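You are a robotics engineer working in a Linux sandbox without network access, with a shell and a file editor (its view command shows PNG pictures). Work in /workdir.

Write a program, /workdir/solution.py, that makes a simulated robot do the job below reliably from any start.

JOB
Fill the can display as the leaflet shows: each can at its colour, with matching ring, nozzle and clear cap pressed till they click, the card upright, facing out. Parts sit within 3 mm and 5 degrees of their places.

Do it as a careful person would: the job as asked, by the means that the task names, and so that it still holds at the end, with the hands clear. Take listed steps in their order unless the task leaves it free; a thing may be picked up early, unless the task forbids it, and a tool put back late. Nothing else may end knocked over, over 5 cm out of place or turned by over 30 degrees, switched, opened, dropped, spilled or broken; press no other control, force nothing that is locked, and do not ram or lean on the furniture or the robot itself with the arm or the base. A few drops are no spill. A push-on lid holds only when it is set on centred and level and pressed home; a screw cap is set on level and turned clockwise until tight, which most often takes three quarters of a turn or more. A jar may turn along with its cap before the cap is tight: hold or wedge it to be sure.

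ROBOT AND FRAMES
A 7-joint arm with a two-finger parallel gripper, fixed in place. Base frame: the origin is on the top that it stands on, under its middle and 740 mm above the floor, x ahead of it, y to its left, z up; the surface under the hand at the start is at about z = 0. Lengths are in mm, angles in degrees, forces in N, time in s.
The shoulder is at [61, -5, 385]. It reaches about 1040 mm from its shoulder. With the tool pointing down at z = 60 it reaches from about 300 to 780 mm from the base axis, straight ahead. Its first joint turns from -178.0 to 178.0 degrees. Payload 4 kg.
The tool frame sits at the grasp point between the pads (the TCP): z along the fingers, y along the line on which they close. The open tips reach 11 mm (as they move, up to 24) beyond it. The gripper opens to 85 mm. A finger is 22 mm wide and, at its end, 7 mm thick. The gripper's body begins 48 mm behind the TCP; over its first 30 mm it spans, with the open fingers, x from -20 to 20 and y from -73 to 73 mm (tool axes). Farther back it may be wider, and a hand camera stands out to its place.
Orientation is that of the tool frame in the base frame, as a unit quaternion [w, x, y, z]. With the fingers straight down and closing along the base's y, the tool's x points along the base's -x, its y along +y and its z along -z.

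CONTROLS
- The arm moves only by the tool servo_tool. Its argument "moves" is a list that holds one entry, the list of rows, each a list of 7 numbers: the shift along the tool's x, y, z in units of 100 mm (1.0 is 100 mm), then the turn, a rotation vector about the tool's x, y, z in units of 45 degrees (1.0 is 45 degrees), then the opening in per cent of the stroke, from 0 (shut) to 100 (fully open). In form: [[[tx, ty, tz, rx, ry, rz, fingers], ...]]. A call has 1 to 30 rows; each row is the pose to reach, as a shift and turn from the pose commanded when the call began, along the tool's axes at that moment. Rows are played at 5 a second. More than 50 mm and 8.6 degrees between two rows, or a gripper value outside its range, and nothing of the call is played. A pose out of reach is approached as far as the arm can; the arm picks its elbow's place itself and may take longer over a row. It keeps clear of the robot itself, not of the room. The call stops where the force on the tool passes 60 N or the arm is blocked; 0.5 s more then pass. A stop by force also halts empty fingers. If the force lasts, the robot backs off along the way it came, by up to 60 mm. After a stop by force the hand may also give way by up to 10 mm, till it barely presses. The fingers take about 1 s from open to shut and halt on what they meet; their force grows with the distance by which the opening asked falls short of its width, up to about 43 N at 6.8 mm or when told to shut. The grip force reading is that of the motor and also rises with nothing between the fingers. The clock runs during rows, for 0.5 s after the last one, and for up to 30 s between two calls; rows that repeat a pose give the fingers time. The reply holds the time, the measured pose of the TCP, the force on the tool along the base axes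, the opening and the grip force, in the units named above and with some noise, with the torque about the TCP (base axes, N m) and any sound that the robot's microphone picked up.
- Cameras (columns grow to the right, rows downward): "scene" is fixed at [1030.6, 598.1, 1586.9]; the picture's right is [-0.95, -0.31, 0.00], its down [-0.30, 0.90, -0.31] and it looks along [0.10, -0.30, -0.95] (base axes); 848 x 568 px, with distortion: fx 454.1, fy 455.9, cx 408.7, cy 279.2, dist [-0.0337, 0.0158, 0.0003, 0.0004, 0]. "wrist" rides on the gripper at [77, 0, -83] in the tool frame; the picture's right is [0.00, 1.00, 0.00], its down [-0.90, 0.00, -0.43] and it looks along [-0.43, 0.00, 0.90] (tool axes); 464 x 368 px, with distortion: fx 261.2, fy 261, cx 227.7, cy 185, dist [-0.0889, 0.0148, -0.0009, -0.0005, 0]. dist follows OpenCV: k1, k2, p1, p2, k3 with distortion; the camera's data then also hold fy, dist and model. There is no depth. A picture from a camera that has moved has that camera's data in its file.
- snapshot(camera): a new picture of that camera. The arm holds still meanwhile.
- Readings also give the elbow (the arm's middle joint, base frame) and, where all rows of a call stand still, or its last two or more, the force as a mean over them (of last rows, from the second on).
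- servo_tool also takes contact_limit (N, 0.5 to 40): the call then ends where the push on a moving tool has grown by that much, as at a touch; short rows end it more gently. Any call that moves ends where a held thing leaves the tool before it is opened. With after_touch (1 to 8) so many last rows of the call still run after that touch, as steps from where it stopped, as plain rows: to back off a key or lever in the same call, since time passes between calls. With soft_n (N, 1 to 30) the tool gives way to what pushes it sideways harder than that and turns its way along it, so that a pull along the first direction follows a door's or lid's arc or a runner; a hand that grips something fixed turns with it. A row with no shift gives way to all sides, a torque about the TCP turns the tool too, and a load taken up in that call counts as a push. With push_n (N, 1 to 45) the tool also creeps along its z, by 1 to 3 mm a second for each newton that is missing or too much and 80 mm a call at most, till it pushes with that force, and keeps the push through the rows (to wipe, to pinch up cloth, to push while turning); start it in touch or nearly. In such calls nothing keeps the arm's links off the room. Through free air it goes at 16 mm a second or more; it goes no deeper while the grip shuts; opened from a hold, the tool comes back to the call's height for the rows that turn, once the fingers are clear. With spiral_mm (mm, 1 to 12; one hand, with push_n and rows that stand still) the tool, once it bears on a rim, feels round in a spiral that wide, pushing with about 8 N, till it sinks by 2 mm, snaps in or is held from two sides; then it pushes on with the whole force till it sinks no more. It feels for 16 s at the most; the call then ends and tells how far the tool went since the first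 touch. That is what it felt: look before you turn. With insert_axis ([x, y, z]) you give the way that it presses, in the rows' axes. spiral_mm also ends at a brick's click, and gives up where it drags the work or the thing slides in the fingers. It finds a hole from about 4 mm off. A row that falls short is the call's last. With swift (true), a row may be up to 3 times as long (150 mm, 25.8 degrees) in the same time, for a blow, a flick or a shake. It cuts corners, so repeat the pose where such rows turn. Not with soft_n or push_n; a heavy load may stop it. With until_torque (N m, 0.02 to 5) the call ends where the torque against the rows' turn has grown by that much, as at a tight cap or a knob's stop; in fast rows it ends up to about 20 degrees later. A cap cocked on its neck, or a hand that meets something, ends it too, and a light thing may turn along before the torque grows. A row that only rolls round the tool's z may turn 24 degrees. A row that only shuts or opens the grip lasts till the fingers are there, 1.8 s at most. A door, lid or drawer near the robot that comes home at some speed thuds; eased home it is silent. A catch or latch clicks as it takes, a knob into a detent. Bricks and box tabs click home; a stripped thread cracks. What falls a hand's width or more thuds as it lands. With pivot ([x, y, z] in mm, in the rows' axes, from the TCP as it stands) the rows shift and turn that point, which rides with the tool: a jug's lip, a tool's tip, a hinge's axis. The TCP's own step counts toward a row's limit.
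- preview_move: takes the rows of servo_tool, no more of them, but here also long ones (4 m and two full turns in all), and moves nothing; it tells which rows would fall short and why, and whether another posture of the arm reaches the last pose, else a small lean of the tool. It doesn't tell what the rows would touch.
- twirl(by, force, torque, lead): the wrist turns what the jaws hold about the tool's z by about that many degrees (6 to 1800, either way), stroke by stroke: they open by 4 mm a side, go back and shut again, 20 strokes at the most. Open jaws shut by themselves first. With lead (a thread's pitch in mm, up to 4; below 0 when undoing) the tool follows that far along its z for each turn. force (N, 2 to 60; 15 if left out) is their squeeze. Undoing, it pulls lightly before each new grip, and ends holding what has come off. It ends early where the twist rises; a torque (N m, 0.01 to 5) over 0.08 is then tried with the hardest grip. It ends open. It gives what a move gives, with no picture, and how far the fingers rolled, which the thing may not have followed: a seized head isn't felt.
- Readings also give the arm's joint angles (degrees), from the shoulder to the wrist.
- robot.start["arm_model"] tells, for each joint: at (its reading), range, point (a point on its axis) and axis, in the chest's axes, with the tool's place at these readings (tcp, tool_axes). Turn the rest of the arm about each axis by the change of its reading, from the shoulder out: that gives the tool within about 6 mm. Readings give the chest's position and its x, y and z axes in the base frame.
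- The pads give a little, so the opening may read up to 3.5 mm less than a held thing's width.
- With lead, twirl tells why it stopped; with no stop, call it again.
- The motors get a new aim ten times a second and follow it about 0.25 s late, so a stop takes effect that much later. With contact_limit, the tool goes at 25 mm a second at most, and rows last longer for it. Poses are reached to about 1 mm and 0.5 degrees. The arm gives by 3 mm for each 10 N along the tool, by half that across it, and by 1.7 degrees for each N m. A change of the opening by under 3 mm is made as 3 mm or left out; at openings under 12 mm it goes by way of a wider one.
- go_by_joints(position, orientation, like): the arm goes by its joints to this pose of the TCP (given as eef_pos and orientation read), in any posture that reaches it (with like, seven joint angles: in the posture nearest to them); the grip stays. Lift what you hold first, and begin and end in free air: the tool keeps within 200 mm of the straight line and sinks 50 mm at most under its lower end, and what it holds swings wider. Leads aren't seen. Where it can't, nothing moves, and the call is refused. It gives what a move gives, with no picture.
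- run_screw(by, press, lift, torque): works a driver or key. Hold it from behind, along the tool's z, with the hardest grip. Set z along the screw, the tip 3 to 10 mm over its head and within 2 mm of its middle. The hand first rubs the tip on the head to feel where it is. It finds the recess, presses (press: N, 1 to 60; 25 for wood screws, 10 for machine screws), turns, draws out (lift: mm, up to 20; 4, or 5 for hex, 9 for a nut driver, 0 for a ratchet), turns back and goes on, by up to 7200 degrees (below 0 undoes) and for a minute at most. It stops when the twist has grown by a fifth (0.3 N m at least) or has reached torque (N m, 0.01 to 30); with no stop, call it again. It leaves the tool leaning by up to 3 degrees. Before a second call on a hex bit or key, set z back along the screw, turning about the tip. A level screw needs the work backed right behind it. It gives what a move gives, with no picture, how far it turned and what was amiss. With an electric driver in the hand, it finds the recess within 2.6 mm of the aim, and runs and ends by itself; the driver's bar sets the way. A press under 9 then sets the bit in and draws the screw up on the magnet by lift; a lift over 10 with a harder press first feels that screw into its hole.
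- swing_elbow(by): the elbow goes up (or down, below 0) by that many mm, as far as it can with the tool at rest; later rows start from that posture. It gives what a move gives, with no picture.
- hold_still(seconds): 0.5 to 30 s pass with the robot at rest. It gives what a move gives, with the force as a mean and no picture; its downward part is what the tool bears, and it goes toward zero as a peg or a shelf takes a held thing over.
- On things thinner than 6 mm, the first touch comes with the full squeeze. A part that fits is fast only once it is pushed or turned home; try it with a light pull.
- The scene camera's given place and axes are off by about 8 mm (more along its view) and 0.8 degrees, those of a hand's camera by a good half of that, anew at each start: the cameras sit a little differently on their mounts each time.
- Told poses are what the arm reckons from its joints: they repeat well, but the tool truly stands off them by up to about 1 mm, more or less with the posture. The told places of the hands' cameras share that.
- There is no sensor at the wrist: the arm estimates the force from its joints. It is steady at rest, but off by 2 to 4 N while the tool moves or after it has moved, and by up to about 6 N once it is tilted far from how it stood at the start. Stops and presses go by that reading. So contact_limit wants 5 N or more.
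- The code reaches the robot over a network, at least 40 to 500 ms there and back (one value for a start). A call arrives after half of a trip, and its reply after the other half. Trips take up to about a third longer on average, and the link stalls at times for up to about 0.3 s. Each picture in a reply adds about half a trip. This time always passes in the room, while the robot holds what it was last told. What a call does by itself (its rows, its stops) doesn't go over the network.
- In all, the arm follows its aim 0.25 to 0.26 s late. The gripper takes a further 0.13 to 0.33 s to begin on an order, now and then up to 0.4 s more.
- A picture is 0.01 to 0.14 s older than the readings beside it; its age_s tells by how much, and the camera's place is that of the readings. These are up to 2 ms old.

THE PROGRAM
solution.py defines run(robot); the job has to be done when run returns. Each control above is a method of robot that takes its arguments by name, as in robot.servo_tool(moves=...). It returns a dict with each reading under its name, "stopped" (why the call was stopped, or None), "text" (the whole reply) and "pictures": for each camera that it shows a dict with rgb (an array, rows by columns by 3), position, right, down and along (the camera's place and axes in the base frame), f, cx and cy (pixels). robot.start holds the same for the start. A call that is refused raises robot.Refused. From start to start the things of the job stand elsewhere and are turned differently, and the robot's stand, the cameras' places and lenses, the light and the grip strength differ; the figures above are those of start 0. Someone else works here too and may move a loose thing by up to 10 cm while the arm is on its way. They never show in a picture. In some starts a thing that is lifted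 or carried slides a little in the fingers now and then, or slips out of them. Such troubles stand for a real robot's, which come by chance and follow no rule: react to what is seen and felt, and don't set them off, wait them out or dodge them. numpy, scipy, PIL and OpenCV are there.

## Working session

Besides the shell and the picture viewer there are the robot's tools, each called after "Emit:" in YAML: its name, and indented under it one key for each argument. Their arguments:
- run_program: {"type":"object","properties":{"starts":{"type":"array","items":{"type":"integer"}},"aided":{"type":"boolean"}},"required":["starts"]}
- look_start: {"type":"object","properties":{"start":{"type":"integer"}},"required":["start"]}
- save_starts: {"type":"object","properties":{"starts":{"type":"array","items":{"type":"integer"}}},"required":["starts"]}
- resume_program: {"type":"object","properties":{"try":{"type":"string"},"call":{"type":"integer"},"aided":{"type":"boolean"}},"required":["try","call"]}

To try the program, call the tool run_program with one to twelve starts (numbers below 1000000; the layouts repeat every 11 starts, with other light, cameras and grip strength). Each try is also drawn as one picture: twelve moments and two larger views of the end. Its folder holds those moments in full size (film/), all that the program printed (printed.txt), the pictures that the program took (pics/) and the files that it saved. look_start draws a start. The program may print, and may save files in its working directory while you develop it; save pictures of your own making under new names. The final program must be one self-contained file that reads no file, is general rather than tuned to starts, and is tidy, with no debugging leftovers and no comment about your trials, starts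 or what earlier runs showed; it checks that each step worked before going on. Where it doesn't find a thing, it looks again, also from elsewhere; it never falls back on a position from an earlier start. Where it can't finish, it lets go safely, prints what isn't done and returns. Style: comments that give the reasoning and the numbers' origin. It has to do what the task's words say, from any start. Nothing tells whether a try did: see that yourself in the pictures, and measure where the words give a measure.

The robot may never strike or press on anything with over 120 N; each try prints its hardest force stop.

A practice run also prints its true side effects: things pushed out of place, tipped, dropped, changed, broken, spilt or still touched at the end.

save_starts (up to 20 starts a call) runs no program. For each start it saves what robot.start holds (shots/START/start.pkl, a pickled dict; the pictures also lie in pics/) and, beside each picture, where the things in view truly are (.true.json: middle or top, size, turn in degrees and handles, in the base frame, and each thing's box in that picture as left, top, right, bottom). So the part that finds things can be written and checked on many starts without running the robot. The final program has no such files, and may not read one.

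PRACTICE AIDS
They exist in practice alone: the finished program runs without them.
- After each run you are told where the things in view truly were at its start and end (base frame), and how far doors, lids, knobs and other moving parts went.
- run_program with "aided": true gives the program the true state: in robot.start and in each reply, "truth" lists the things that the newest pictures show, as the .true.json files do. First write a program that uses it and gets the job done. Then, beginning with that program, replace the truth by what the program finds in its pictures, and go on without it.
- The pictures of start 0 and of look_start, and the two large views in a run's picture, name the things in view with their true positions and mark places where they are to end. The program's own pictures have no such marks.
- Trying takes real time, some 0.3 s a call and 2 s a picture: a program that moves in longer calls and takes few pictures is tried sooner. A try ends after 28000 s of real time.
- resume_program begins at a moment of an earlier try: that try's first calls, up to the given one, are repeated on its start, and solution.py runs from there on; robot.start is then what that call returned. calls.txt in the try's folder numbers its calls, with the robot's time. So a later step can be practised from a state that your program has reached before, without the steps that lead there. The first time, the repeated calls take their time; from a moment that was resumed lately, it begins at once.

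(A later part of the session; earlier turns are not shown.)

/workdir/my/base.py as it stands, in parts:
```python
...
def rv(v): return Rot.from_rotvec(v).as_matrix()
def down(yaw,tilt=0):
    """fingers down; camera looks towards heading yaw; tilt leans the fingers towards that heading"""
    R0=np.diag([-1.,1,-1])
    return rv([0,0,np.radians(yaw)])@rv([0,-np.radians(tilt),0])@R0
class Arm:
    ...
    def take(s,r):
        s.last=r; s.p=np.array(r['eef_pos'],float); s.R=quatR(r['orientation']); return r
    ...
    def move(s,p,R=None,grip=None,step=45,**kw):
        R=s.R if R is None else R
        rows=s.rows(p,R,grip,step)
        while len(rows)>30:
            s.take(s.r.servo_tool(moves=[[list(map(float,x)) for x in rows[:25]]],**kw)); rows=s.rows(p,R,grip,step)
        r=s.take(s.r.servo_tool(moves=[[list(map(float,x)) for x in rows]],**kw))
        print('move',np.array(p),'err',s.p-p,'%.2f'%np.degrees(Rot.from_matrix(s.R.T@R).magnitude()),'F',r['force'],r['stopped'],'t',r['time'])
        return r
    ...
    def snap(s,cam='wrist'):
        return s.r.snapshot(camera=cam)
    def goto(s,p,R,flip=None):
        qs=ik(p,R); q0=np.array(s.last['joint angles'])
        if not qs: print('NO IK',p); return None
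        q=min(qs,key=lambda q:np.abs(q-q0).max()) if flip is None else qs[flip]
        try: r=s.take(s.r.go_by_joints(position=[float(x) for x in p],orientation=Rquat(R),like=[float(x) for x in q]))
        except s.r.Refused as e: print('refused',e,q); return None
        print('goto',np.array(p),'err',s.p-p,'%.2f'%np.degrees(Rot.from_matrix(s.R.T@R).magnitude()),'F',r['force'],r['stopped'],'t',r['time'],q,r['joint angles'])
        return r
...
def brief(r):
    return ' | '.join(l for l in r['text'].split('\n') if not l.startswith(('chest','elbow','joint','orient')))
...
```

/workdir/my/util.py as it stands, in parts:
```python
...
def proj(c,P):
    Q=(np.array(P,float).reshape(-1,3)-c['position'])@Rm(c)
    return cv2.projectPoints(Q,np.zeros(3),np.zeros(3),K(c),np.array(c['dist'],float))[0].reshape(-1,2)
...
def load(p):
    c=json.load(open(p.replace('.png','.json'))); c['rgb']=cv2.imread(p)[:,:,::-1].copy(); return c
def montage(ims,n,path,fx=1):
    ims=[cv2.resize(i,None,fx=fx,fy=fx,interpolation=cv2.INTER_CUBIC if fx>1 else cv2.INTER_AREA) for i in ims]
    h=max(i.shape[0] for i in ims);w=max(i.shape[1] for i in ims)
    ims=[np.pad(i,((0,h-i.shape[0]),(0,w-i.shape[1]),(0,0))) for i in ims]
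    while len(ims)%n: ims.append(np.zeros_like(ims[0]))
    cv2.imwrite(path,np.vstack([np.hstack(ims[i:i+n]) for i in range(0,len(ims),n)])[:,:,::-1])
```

View /workdir/my/a.png

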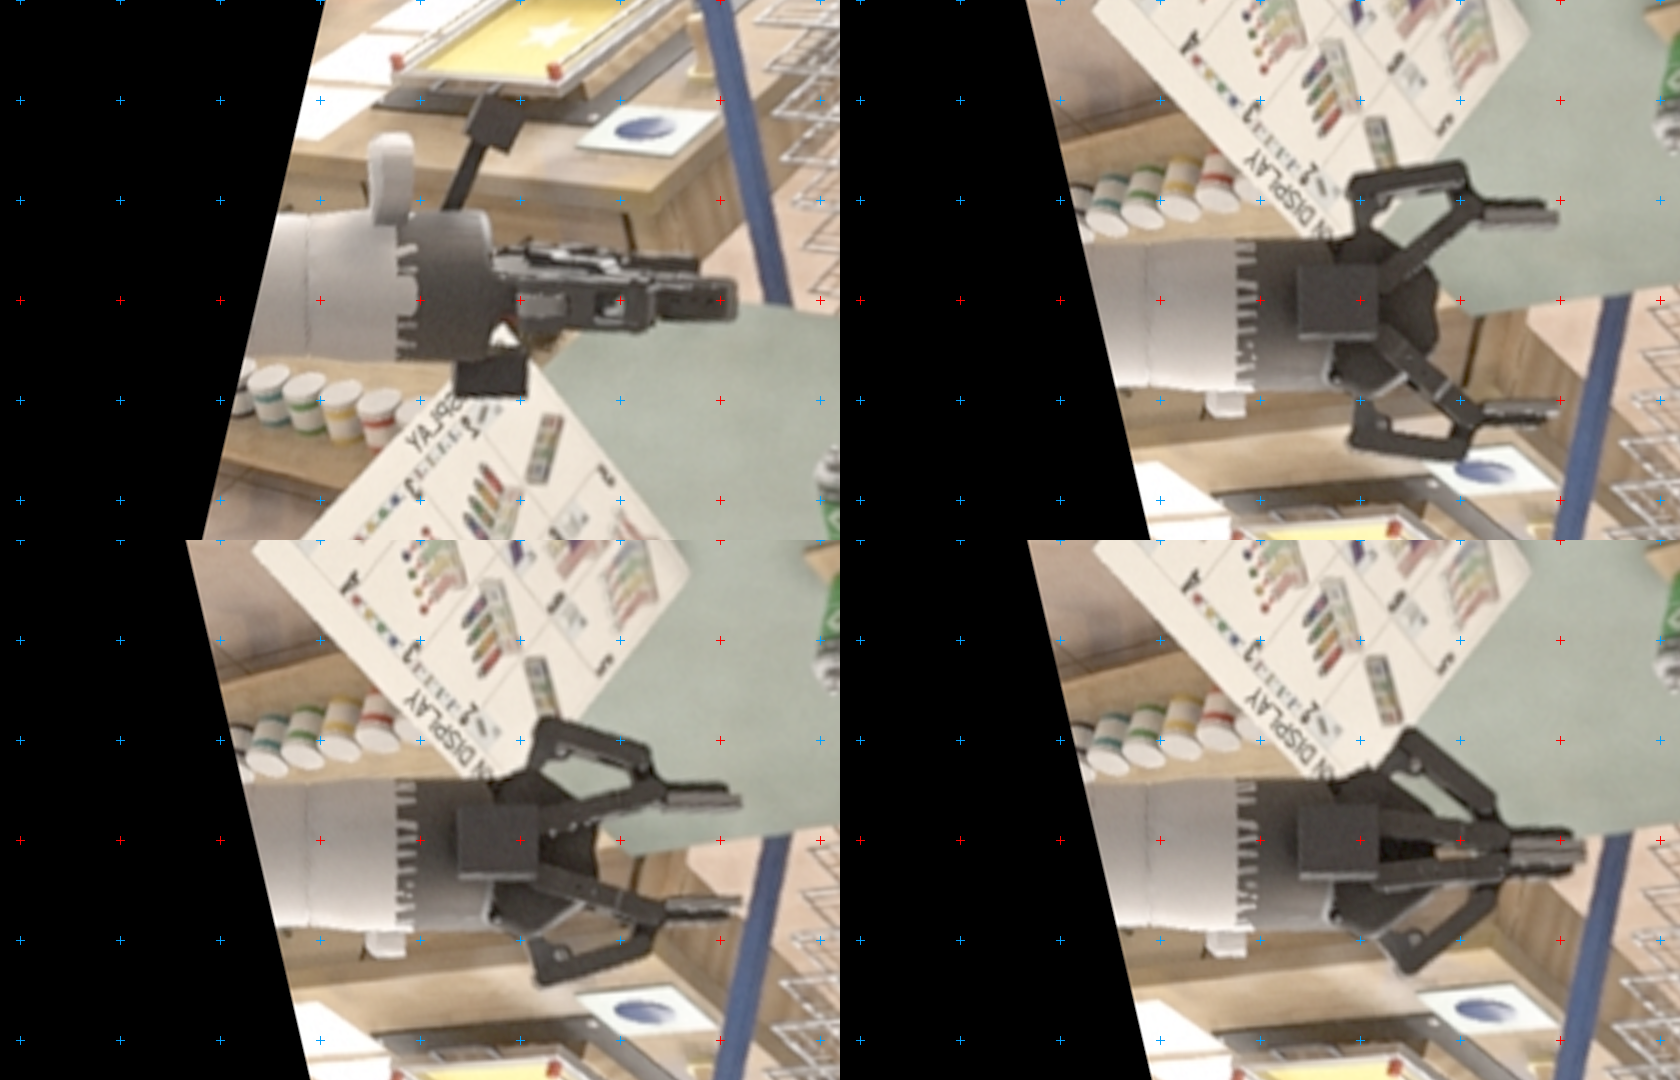

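```bash
cd /workdir
cat my/base.py > solution.py; cat >> solution.py <<'EOF'
def run(robot):
    import builtins,pickle
    global print
    f=open('log.txt','w'); print=lambda *a,**k: builtins.print(*a,file=f,flush=True)
    a=Arm(robot)
    H=np.array([505,114,0.]); Rh=rv([0,0,np.radians(-30)])
    pk=H+Rh@[108,18,0]
    def trial(name,z0,zs,offs,R):
        for o in offs:
            p=np.array([*pk[:2],z0])+[*o,0]
            a.fine(p,R); e=a.p-[*pk[:2],0]
            rows=[[0,0,k*.03,0,0,0,a.grip] for k in range(1,int((z0-zs+10)/3)+1)]
            r=a.take(robot.servo_tool(moves=[rows],contact_limit=7))
            print('TRIAL',name,o,'start off',e[:2],'end',a.p-[*pk[:2],zs],r['force'],r.get('heard'))
            a.snap()
            if r.get('heard'): return
            a.take(robot.servo_tool(moves=[[[0,0,-(z0-a.p[2])/100,0,0,0,a.grip]]*3]))
    a.move(a.p+[0,0,40])
    a.goto([551,-112,300],down(90)); R=down(180); a.goto([551,-112,200],R)
    a.fine([551,-112,98],R); a.hold(0,1)
    a.move([551,-112,220],R)
    a.move([*pk[:2],220],R); a.fine([*pk[:2],130],R)
    trial('can',126,98,[(0,0),(1.5,0),(-1.5,0),(2.5,0),(-2.5,0),(3.5,0),(-3.5,0),(0,0)],R)
    a.touch(45)
    a.hold(100,1); a.fine([*pk[:2],160],R); a.snap(); a.move([*pk[:2],220],R)
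    for name,xy,z,op,z0,zs in (('ring',[464,327],8,70,160,136.6),('nozzle',[605,412],8,40,166,153),('cap',[534,460],8,85,166,148)):
        tip={'ring':24,'nozzle':27,'cap':40}[name]
        R=down(200)
        a.goto([*xy,200],R); a.move([*xy,80],R,grip=op); a.fine([*xy,z+tip],R); a.hold(0,1)
        a.move([*xy,220],R)
        a.goto([*pk[:2],220],R); a.fine([*pk[:2],z0+10],R); a.snap()
        trial(name,z0,zs,[(0,0),(1,0),(-1,0),(0,1.5),(0,-1.5),(2,0),(-2,0),(3,0),(-3,0),(4,0),(-4,0)],R)
        a.fine([*pk[:2],z0],R)
        a.touch(40)
        r=a.hold(0,10,push_n=24); a.snap()
        r=a.take(robot.servo_tool(moves=[[[0,0,-.02*k,0,0,0,0] for k in (1,2,3,3,3)]])); print(brief(r))
        a.hold(op,1); a.fine([*pk[:2],175],R); a.snap(); a.move([*pk[:2],220],R)
EOF
```

```text
(no output)
```

Emit:
run_program:
  starts: [11]

```text
start 11: the program ran to its end; ended at 345 s after 278 calls; force stops 0; side effects: none; picture: runs/010_start11/film.png
truly, at the start (base frame, mm): can display holder middle [505.0, 114.0, 15.0], turned -30.0 degrees; red pocket can middle [406.0, -227.0, 71.0], turned 144.0 degrees; yellow pocket can middle [510.0, -186.0, 71.0], turned -177.0 degrees; green pocket can middle [414.0, -133.0, 71.0], turned -153.0 degrees; blue pocket can middle [551.0, -112.0, 71.0], turned -168.0 degrees; display card middle [603.0, -178.0, 41.0], turned 83.0 degrees; red colour ring middle [538.0, 316.0, 14.0], turned 101.0 degrees; spray nozzle middle [605.0, 412.0, 16.0], turned 90.0 degrees; clear overcap middle [619.0, 516.0, 28.0], turned 80.0 degrees; yellow colour ring middle [366.0, 293.0, 6.0], turned 81.0 degrees; spray nozzle middle [528.0, 412.0, 16.0], turned 90.0 degrees; clear overcap middle [534.0, 460.0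, 28.0], turned 177.0 degrees; green colour ring middle [653.0, 432.0, 11.0], turned -86.0 degrees; spray nozzle middle [500.0, 415.0, 16.0], turned 170.0 degrees; clear overcap middle [384.0, 565.0, 20.0], turned 106.0 degrees; blue colour ring middle [464.0, 327.0, 14.0], turned 139.0 degrees
truly, at the end (base frame, mm): can display holder middle [505.0, 114.0, 15.0], turned -30.0 degrees; red pocket can middle [406.0, -227.0, 71.0], turned 144.0 degrees; yellow pocket can middle [510.0, -186.0, 71.0], turned -177.0 degrees; green pocket can middle [414.0, -133.0, 71.0], turned -153.0 degrees; blue pocket can middle [607.0, 75.0, 71.0], turned -173.0 degrees; display card middle [603.0, -178.0, 41.0], turned 83.0 degrees; red colour ring middle [538.0, 316.0, 14.0], turned 101.0 degrees; spray nozzle middle [607.0, 75.0, 134.0], turned 89.0 degrees; clear overcap middle [619.0, 516.0, 28.0], turned 80.0 degrees; yellow colour ring middle [366.0, 293.0, 6.0], turned 81.0 degrees; spray nozzle middle [528.0, 412.0, 16.0], turned 90.0 degrees; clear overcap middle [607.0, 75.0, 128.0], turned 177.0 degrees; green colour ring middle [653.0, 432.0, 11.0], turned -86.0 degrees; spray nozzle middle [500.0, 415.0, 16.0], turned 169.0 degrees; clear overcap middle [384.0, 565.0, 20.0], turned 106.0 degrees; blue colour ring middle [607.0, 75.0, 118.0], turned 140.0 degrees
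```

```bash
cd /workdir; grep -E -A3 "TRIAL|push_n" runs/010_start11/log.txt | grep -E "TRIAL|push_n|^time|hold" | cut -c1-260
```

```text
TRIAL can (0, 0) start off [-0.23  0.61] end [-0.13  0.21  0.9 ] [-0.6, -0.6, -1.1] None
TRIAL can (1.5, 0) start off [1.47 0.01] end [ 1.27  0.01 20.7 ] [0.6, 1.0, -1.3] None
TRIAL can (-1.5, 0) start off [-1.73  0.11] end [-1.23  0.01  0.7 ] [0.5, 0.7, -0.7] None
TRIAL can (2.5, 0) start off [2.77 0.31] end [ 3.17  0.41 22.8 ] [-0.4, -0.8, 0.4] None
TRIAL can (-2.5, 0) start off [-2.63  0.21] end [-1.63 -0.19  0.7 ] [1.3, 0.6, 0.0] None
TRIAL can (3.5, 0) start off [3.17 0.01] end [ 3.67  0.21 22.5 ] [-0.1, 0.6, 0.7] None
TRIAL can (-3.5, 0) start off [-3.23  0.01] end [-2.43 -0.09  0.9 ] [1.9, -0.6, 0.7] None
TRIAL can (0, 0) start off [ 0.07 -0.79] end [-0.63 -0.29 21.1 ] [-0.4, 1.1, -0.1] None
   hold {} time: 82.3 | eef_pos: [607.3, 74.8, 118.2] | force: [-0.8, 0.2, 0.2] | mean force: [-0.2, 0.19, 0.16] | moment: [-0.17, -0.07, 0.07] | opening: 85.3 | gripper_force: 0.1
TRIAL ring (0, 0) start off [-0.13  0.51] end [ 0.17 -0.29  0.5 ] [0.3, -0.2, -0.3] None
TRIAL ring (1, 0) start off [0.97 0.01] end [1.27 0.31 9.8 ] [-0.3, 0.4, 1.2] None
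TRIAL ring (-1, 0) start off [-1.23  0.21] end [-0.53  0.21  4.8 ] [0.2, -0.6, 0.8] None
TRIAL ring (0, 1.5) start off [-0.33  2.11] end [ 0.17  1.31 10.8 ] [-1.3, 1.3, 0.3] None
TRIAL ring (0, -1.5) start off [ 0.67 -1.19] end [ 1.07 -1.19 10.9 ] [0.3, 0.8, 1.5] None
TRIAL ring (2, 0) start off [ 1.67 -0.39] end [ 2.37  0.41 10.5 ] [0.1, -0.6, 1.0] None
TRIAL ring (-2, 0) start off [-2.03  0.61] end [-0.83  0.11  4.1 ] [0.3, -0.8, 0.2] None
TRIAL ring (3, 0) start off [ 2.67 -0.09] end [ 2.57 -0.19 11.7 ] [-1.3, 0.8, 1.0] None
TRIAL ring (-3, 0) start off [-2.83 -0.09] end [-1.83 -0.09 12.2 ] [0.0, 0.2, 0.8] None
TRIAL ring (4, 0) start off [ 3.87 -0.39] end [ 3.87  1.21 12.  ] [1.2, -1.2, 1.0] None
TRIAL ring (-4, 0) start off [-3.83 -0.59] end [-3.63 -0.29 12.1 ] [0.4, -0.4, 1.5] None
   hold {'push_n': 24} time: 182.9 | eef_pos: [610.2, 76.1, 133.6] | force: [-4.5, -1.7, 23.7] | mean force: [-3.32, -1.34, 19.86] | moment: [0.09, 0.2, -0.12] | opening: 38.9 | gripper_force: 32.3 | heard: snap
time: 184.6 | eef_pos: [609.8, 76.1, 133.5] | force: [-1.9, -1.5, 15.2] | mean force: [-2.11, -1.74, 15.34] | moment: [0.12, 0.04, -0.14] | opening: 38.9 | gripper_force: 31.9
   hold {} time: 186.2 | eef_pos: [609.2, 75.8, 133.6] | force: [0.7, -0.2, -0.8] | mean force: [0.51, -0.4, -0.71] | moment: [-0.04, 0.1, -0.15] | opening: 59.9 | gripper_force: 0.0
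TRIAL nozzle (0, 0) start off [-0.43  0.31] end [0.07 0.21 3.8 ] [1.0, -0.6, 0.5] None
TRIAL nozzle (1, 0) start off [0.27 0.21] end [0.97 0.01 4.2 ] [0.5, -0.4, 1.4] None
TRIAL nozzle (-1, 0) start off [-1.13  0.21] end [-0.83  0.01  5.6 ] [-0.5, -0.8, 3.0] None
TRIAL nozzle (0, 1.5) start off [0.17 1.81] end [0.57 1.01 4.1 ] [-0.3, 0.2, 0.7] None
TRIAL nozzle (0, -1.5) start off [-0.43 -1.79] end [ 0.27 -2.29  6.9 ] [1.1, 1.0, -0.3] None
TRIAL nozzle (2, 0) start off [2.37 0.11] end [2.27 0.01 6.7 ] [-0.8, 0.8, 1.3] None
TRIAL nozzle (-2, 0) start off [-1.13 -0.19] end [-0.53  0.31  4.2 ] [-0.6, 0.0, -0.6] None
TRIAL nozzle (3, 0) start off [3.77 0.01] end [4.07 0.01 7.1 ] [0.4, 0.4, 0.4] None
TRIAL nozzle (-3, 0) start off [-3.03  0.11] end [-2.53  0.21  6.4 ] [-0.2, -0.3, 1.3] None
TRIAL nozzle (4, 0) start off [3.87 0.31] end [4.47 0.61 6.9 ] [0.2, -0.4, 1.8] None
TRIAL nozzle (-4, 0) start off [-4.63 -0.39] end [-3.63  0.01  6.9 ] [1.2, -0.9, 1.2] None
   hold {'push_n': 24} time: 276.2 | eef_pos: [610.5, 75.9, 150.8] | force: [-5.0, -0.4, 22.8] | mean force: [-4.13, -0.34, 18.82] | moment: [-0.12, -0.12, 0.06] | opening: 14.9 | gripper_force: 31.5
time: 277.9 | eef_pos: [609.1, 75.9, 150.5] | force: [-2.2, -0.4, 12.9] | mean force: [-2.32, -0.45, 13.16] | moment: [-0.09, -0.17, 0.09] | opening: 14.9 | gripper_force: 31.9
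   hold {} time: 279.6 | eef_pos: [609.0, 75.9, 150.8] | force: [-0.6, -0.3, 0.4] | mean force: [-0.6, -0.4, 0.59] | moment: [-0.08, -0.22, 0.13] | opening: 34.3 | gripper_force: 0.1
TRIAL cap (0, 0) start off [0.27 0.21] end [0.67 0.21 1.5 ] [-0.5, 0.1, 1.9] None
TRIAL cap (1, 0) start off [ 1.27 -0.29] end [1.47 0.21 1.4 ] [0.3, 0.4, 1.1] None
TRIAL cap (-1, 0) start off [-0.73 -0.29] end [-0.53  0.31  1.4 ] [1.0, -0.7, 2.4] None
TRIAL cap (0, 1.5) start off [-0.13  2.11] end [0.57 0.71 0.2 ] [0.5, -1.0, -2.0] snap
   hold {'push_n': 24} time: 336.6 | eef_pos: [609.5, 76.4, 141.6] | force: [-3.5, 0.6, 21.3] | mean force: [-2.44, 0.68, 17.76] | moment: [-0.22, -0.06, -0.05] | opening: 46.4 | gripper_force: 31.5
time: 338.3 | eef_pos: [609.2, 76.4, 141.6] | force: [-0.7, 0.9, 11.4] | mean force: [-0.69, 0.96, 11.44] | moment: [-0.19, -0.25, -0.04] | opening: 46.4 | gripper_force: 31.1
   hold {} time: 340.1 | eef_pos: [609.0, 76.1, 141.5] | force: [-0.6, 0.1, 1.0] | mean force: [-0.68, 0.12, 1.18] | moment: [-0.11, -0.07, -0.02] | opening: 72.4 | gripper_force: 0.0
```

```bash
cd /workdir; grep -n -E "snap|heard" runs/010_start11/log.txt | cut -c1-330
python3 -c "
import sys,glob; sys.path.insert(0,'my')
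from util import *
ims=[]
for s in range(12):
    fs=sorted(glob.glob(f'runs/008_start{s}/pics/*wrist.png'))[1:]
    t=json.load(open(f'shots/{s}/pics/000_scene.true.json'))['things']
    P=np.array([x['centre'] for x in t if 'overcap' in x['name'] or 'nozzle' in x['name']]).mean(0)
    cs=[load(f) for f in fs]
    c=min(cs,key=lambda c:np.linalg.norm(proj(c,P)[0]-[228,150]))
    u,v=proj(c,P)[0].astype(int); u=np.clip(u,130,334); v=np.clip(v,110,258)
    ims.append(c['rgb'][v-110:v+110,u-130:u+130][::-1,::-1])
montage(ims,4,'my/a.png',1.8)
"
```

```text
100:   hold {'push_n': 24} time: 182.9 | eef_pos: [610.2, 76.1, 133.6] | force: [-4.5, -1.7, 23.7] | mean force: [-3.32, -1.34, 19.86] | moment: [0.09, 0.2, -0.12] | opening: 38.9 | gripper_force: 32.3 | heard: snap
156:   touch time: 273.6 | eef_pos: [608.1, 76.0, 156.0] | force: [0.8, -0.4, -0.9] | moment: [0.03, 0.14, -0.02] | opening: 14.9 | gripper_force: 31.9 | heard: snap | stopped in row 5: the force on the tool changed by as much as was asked; the commanded pose now lies on the row's line, as far along as the tool got
190:TRIAL cap (0, 1.5) start off [-0.13  2.11] end [0.57 0.71 0.2 ] [0.5, -1.0, -2.0] snap
```

View /workdir/my/a.png

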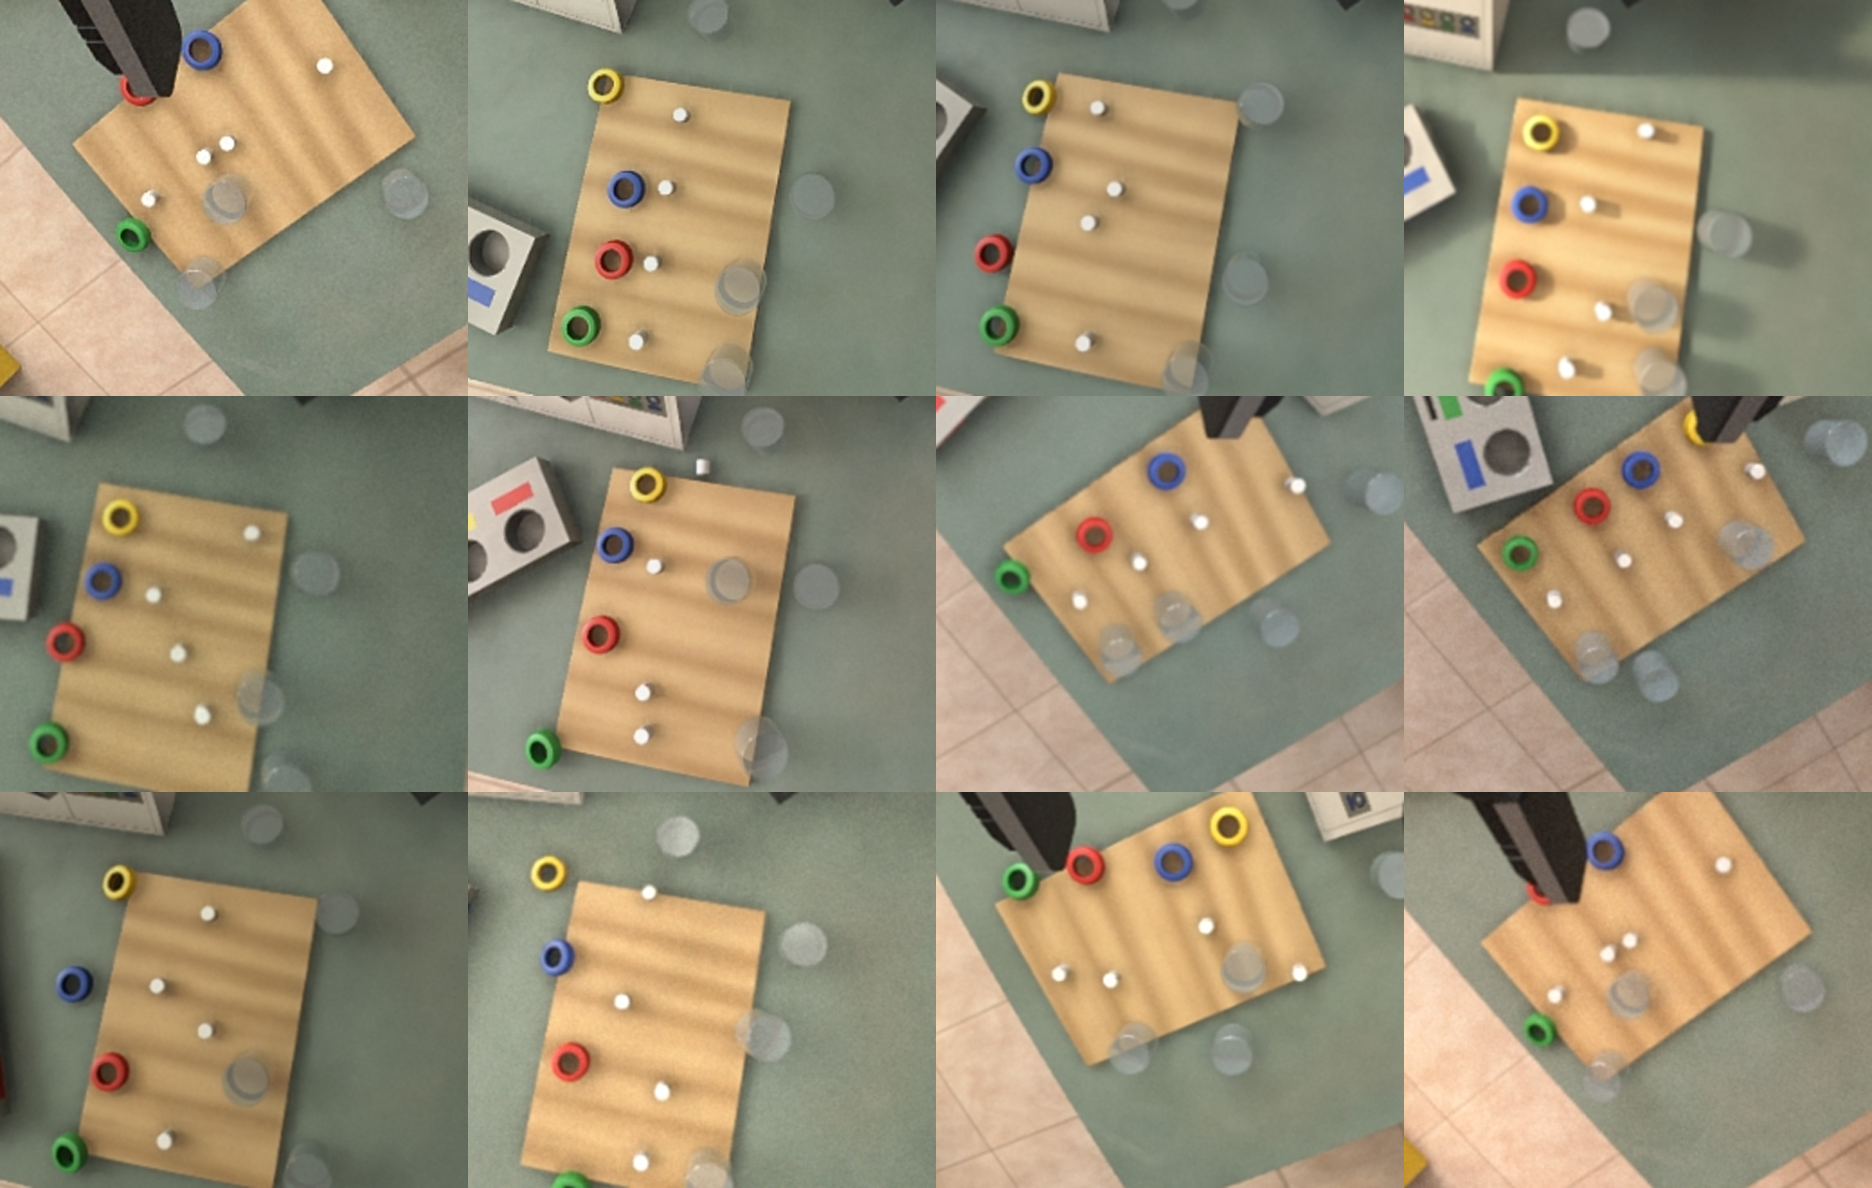

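```bash
cd /workdir
cat > my/stats.py <<'EOF'
import sys,glob; sys.path.insert(0,'/workdir/my')
from util import *
from collections import defaultdict
np.set_printoptions(suppress=True,precision=2,linewidth=160)
S=defaultdict(list)
for s in range(12):
    T=json.load(open(f'shots/{s}/pics/000_scene.true.json'))['things']
    for f in sorted(glob.glob(f'runs/008_start{s}/pics/*wrist.png')):
        c=load(f); im=cv2.GaussianBlur(c['rgb'].astype(np.float32),(0,0),.7); eye=np.array(c['position'])
        def add(k,P):
            for u,v in proj(c,P):
                if 5<u<458 and 5<v<235 and (np.array(P).reshape(-1,3)[0]-eye)@c['along']>100: S[k].append((s,*im[int(v+.5),int(u+.5)]))
        for t in T:
            p=np.array(t['centre']); a=np.radians(t['yaw']); ex=np.array([np.cos(a),np.sin(a),0]); ey=np.array([-ex[1],ex[0],0])
            if 'holder' in t['name']:
                for x,k in zip((-108,-36,36,108),('red','yellow','green','blue')): add(k+' patch',p+ex*x-ey*21+[0,0,15])
                add('holder',[p+ex*x+ey*20+[0,0,15] for x in (-72,0,72)])
            elif 'can' in t['name'] and t['tilt']==0:
                d=(eye-p)*[1,1,0]
                if np.linalg.norm(d)>130: add(t['name'].split()[0]+' can',p+22*d/np.linalg.norm(d)+[0,0,-45])
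            elif 'nozzle' in t['name']: add('nozzle',p+[0,0,8]); add('wood',[p+[25,0,-8],p+[0,25,-8]])
            elif 'cap' in t['name']:
                if t['foot_top_z'][0]==0: add('cap/table',p+[0,0,19]); add('table',[p+[0,70,-20]])
for k in sorted(S):
    a=np.array(S[k]); hsv=cv2.cvtColor(a[None,:,1:].astype(np.float32)/255,cv2.COLOR_RGB2HSV)[0]
    if 'red' in k: hsv[:,0]=(hsv[:,0]+180)%360-180
    L=np.log(a[:,1:]+8)
    q=lambda x:np.percentile(x,[4,25,50,75,96])
    print(f'{k:13s}',len(a),'H',q(hsv[:,0]).round(),'S',q(hsv[:,1]),'V',q(hsv[:,2]),'r/g',q(L[:,0]-L[:,1]),'b/g',q(L[:,2]-L[:,1]))
EOF
python3 my/stats.py
```

```text
blue can      38 H [ 13. 222. 230. 240. 343.] S [0.14 0.17 0.36 0.47 0.63] V [0.2  0.25 0.3  0.33 0.56] r/g [-0.32 -0.13 -0.03  0.08  0.17] b/g [-0.09  0.07  0.35  0.44  0.48]
blue patch    45 H [223. 224. 226. 228. 235.] S [0.25 0.41 0.5  0.57 0.65] V [0.57 0.62 0.65 0.74 0.78] r/g [-0.36 -0.28 -0.2  -0.13 -0.01] b/g [0.24 0.37 0.46 0.52 0.58]
cap/table     35 H [ 66.  93. 117. 136. 169.] S [0.04 0.06 0.07 0.08 0.09] V [0.44 0.49 0.52 0.57 0.67] r/g [-0.08 -0.07 -0.05 -0.03 -0.  ] b/g [-0.09 -0.07 -0.05 -0.04 -0.01]
green can     35 H [ 55.  89. 102. 112. 121.] S [0.43 0.5  0.54 0.6  0.61] V [0.24 0.29 0.32 0.39 0.55] r/g [-0.73 -0.57 -0.47 -0.27  0.04] b/g [-0.81 -0.78 -0.7  -0.6  -0.42]
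green patch   49 H [103. 110. 115. 118. 122.] S [0.33 0.41 0.45 0.5  0.54] V [0.57 0.62 0.66 0.73 0.81] r/g [-0.71 -0.62 -0.51 -0.4  -0.27] b/g [-0.7  -0.65 -0.56 -0.5  -0.38]
holder        139 H [30. 33. 38. 44. 54.] S [0.08 0.1  0.13 0.15 0.18] V [0.65 0.7  0.77 0.86 0.95] r/g [0.01 0.03 0.05 0.06 0.09] b/g [-0.11 -0.1  -0.09 -0.07 -0.05]
nozzle        112 H [28. 33. 40. 47. 64.] S [0.03 0.07 0.11 0.16 0.35] V [0.74 0.85 0.92 0.97 1.  ] r/g [-0.    0.02  0.04  0.07  0.17] b/g [-0.24 -0.11 -0.08 -0.05 -0.02]
red can       27 H [ 4.  8. 11. 15. 40.] S [0.02 0.7  0.76 0.81 0.85] V [0.33 0.39 0.43 0.49 0.99] r/g [0.01 0.72 0.91 1.07 1.14] b/g [-0.49 -0.41 -0.38 -0.22 -0.02]
red patch     47 H [2. 3. 4. 5. 8.] S [0.44 0.6  0.67 0.71 0.78] V [0.71 0.77 0.84 0.92 0.99] r/g [0.49 0.76 0.92 1.04 1.21] b/g [-0.15 -0.12 -0.1  -0.08 -0.05]
table         32 H [ 55.  78.  85. 104. 114.] S [0.1  0.12 0.13 0.14 0.17] V [0.43 0.46 0.51 0.54 0.58] r/g [-0.11 -0.08 -0.06 -0.04  0.01] b/g [-0.16 -0.14 -0.13 -0.12 -0.09]
wood          234 H [30. 33. 34. 35. 38.] S [0.22 0.43 0.44 0.46 0.5 ] V [0.61 0.68 0.75 0.84 0.92] r/g [0.09 0.19 0.2  0.22 0.25] b/g [-0.41 -0.38 -0.35 -0.33 -0.12]
yellow can    29 H [39. 41. 43. 44. 48.] S [0.34 0.73 0.82 0.85 0.9 ] V [0.38 0.47 0.51 0.58 0.85] r/g [0.11 0.21 0.25 0.27 0.3 ] b/g [-1.6  -1.43 -1.24 -0.96 -0.28]
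yellow patch  48 H [44. 47. 49. 52. 60.] S [0.31 0.52 0.61 0.67 0.8 ] V [0.77 0.89 0.95 0.99 1.  ] r/g [-0.    0.06  0.1   0.14  0.2 ] b/g [-1.27 -0.93 -0.8  -0.67 -0.29]
```

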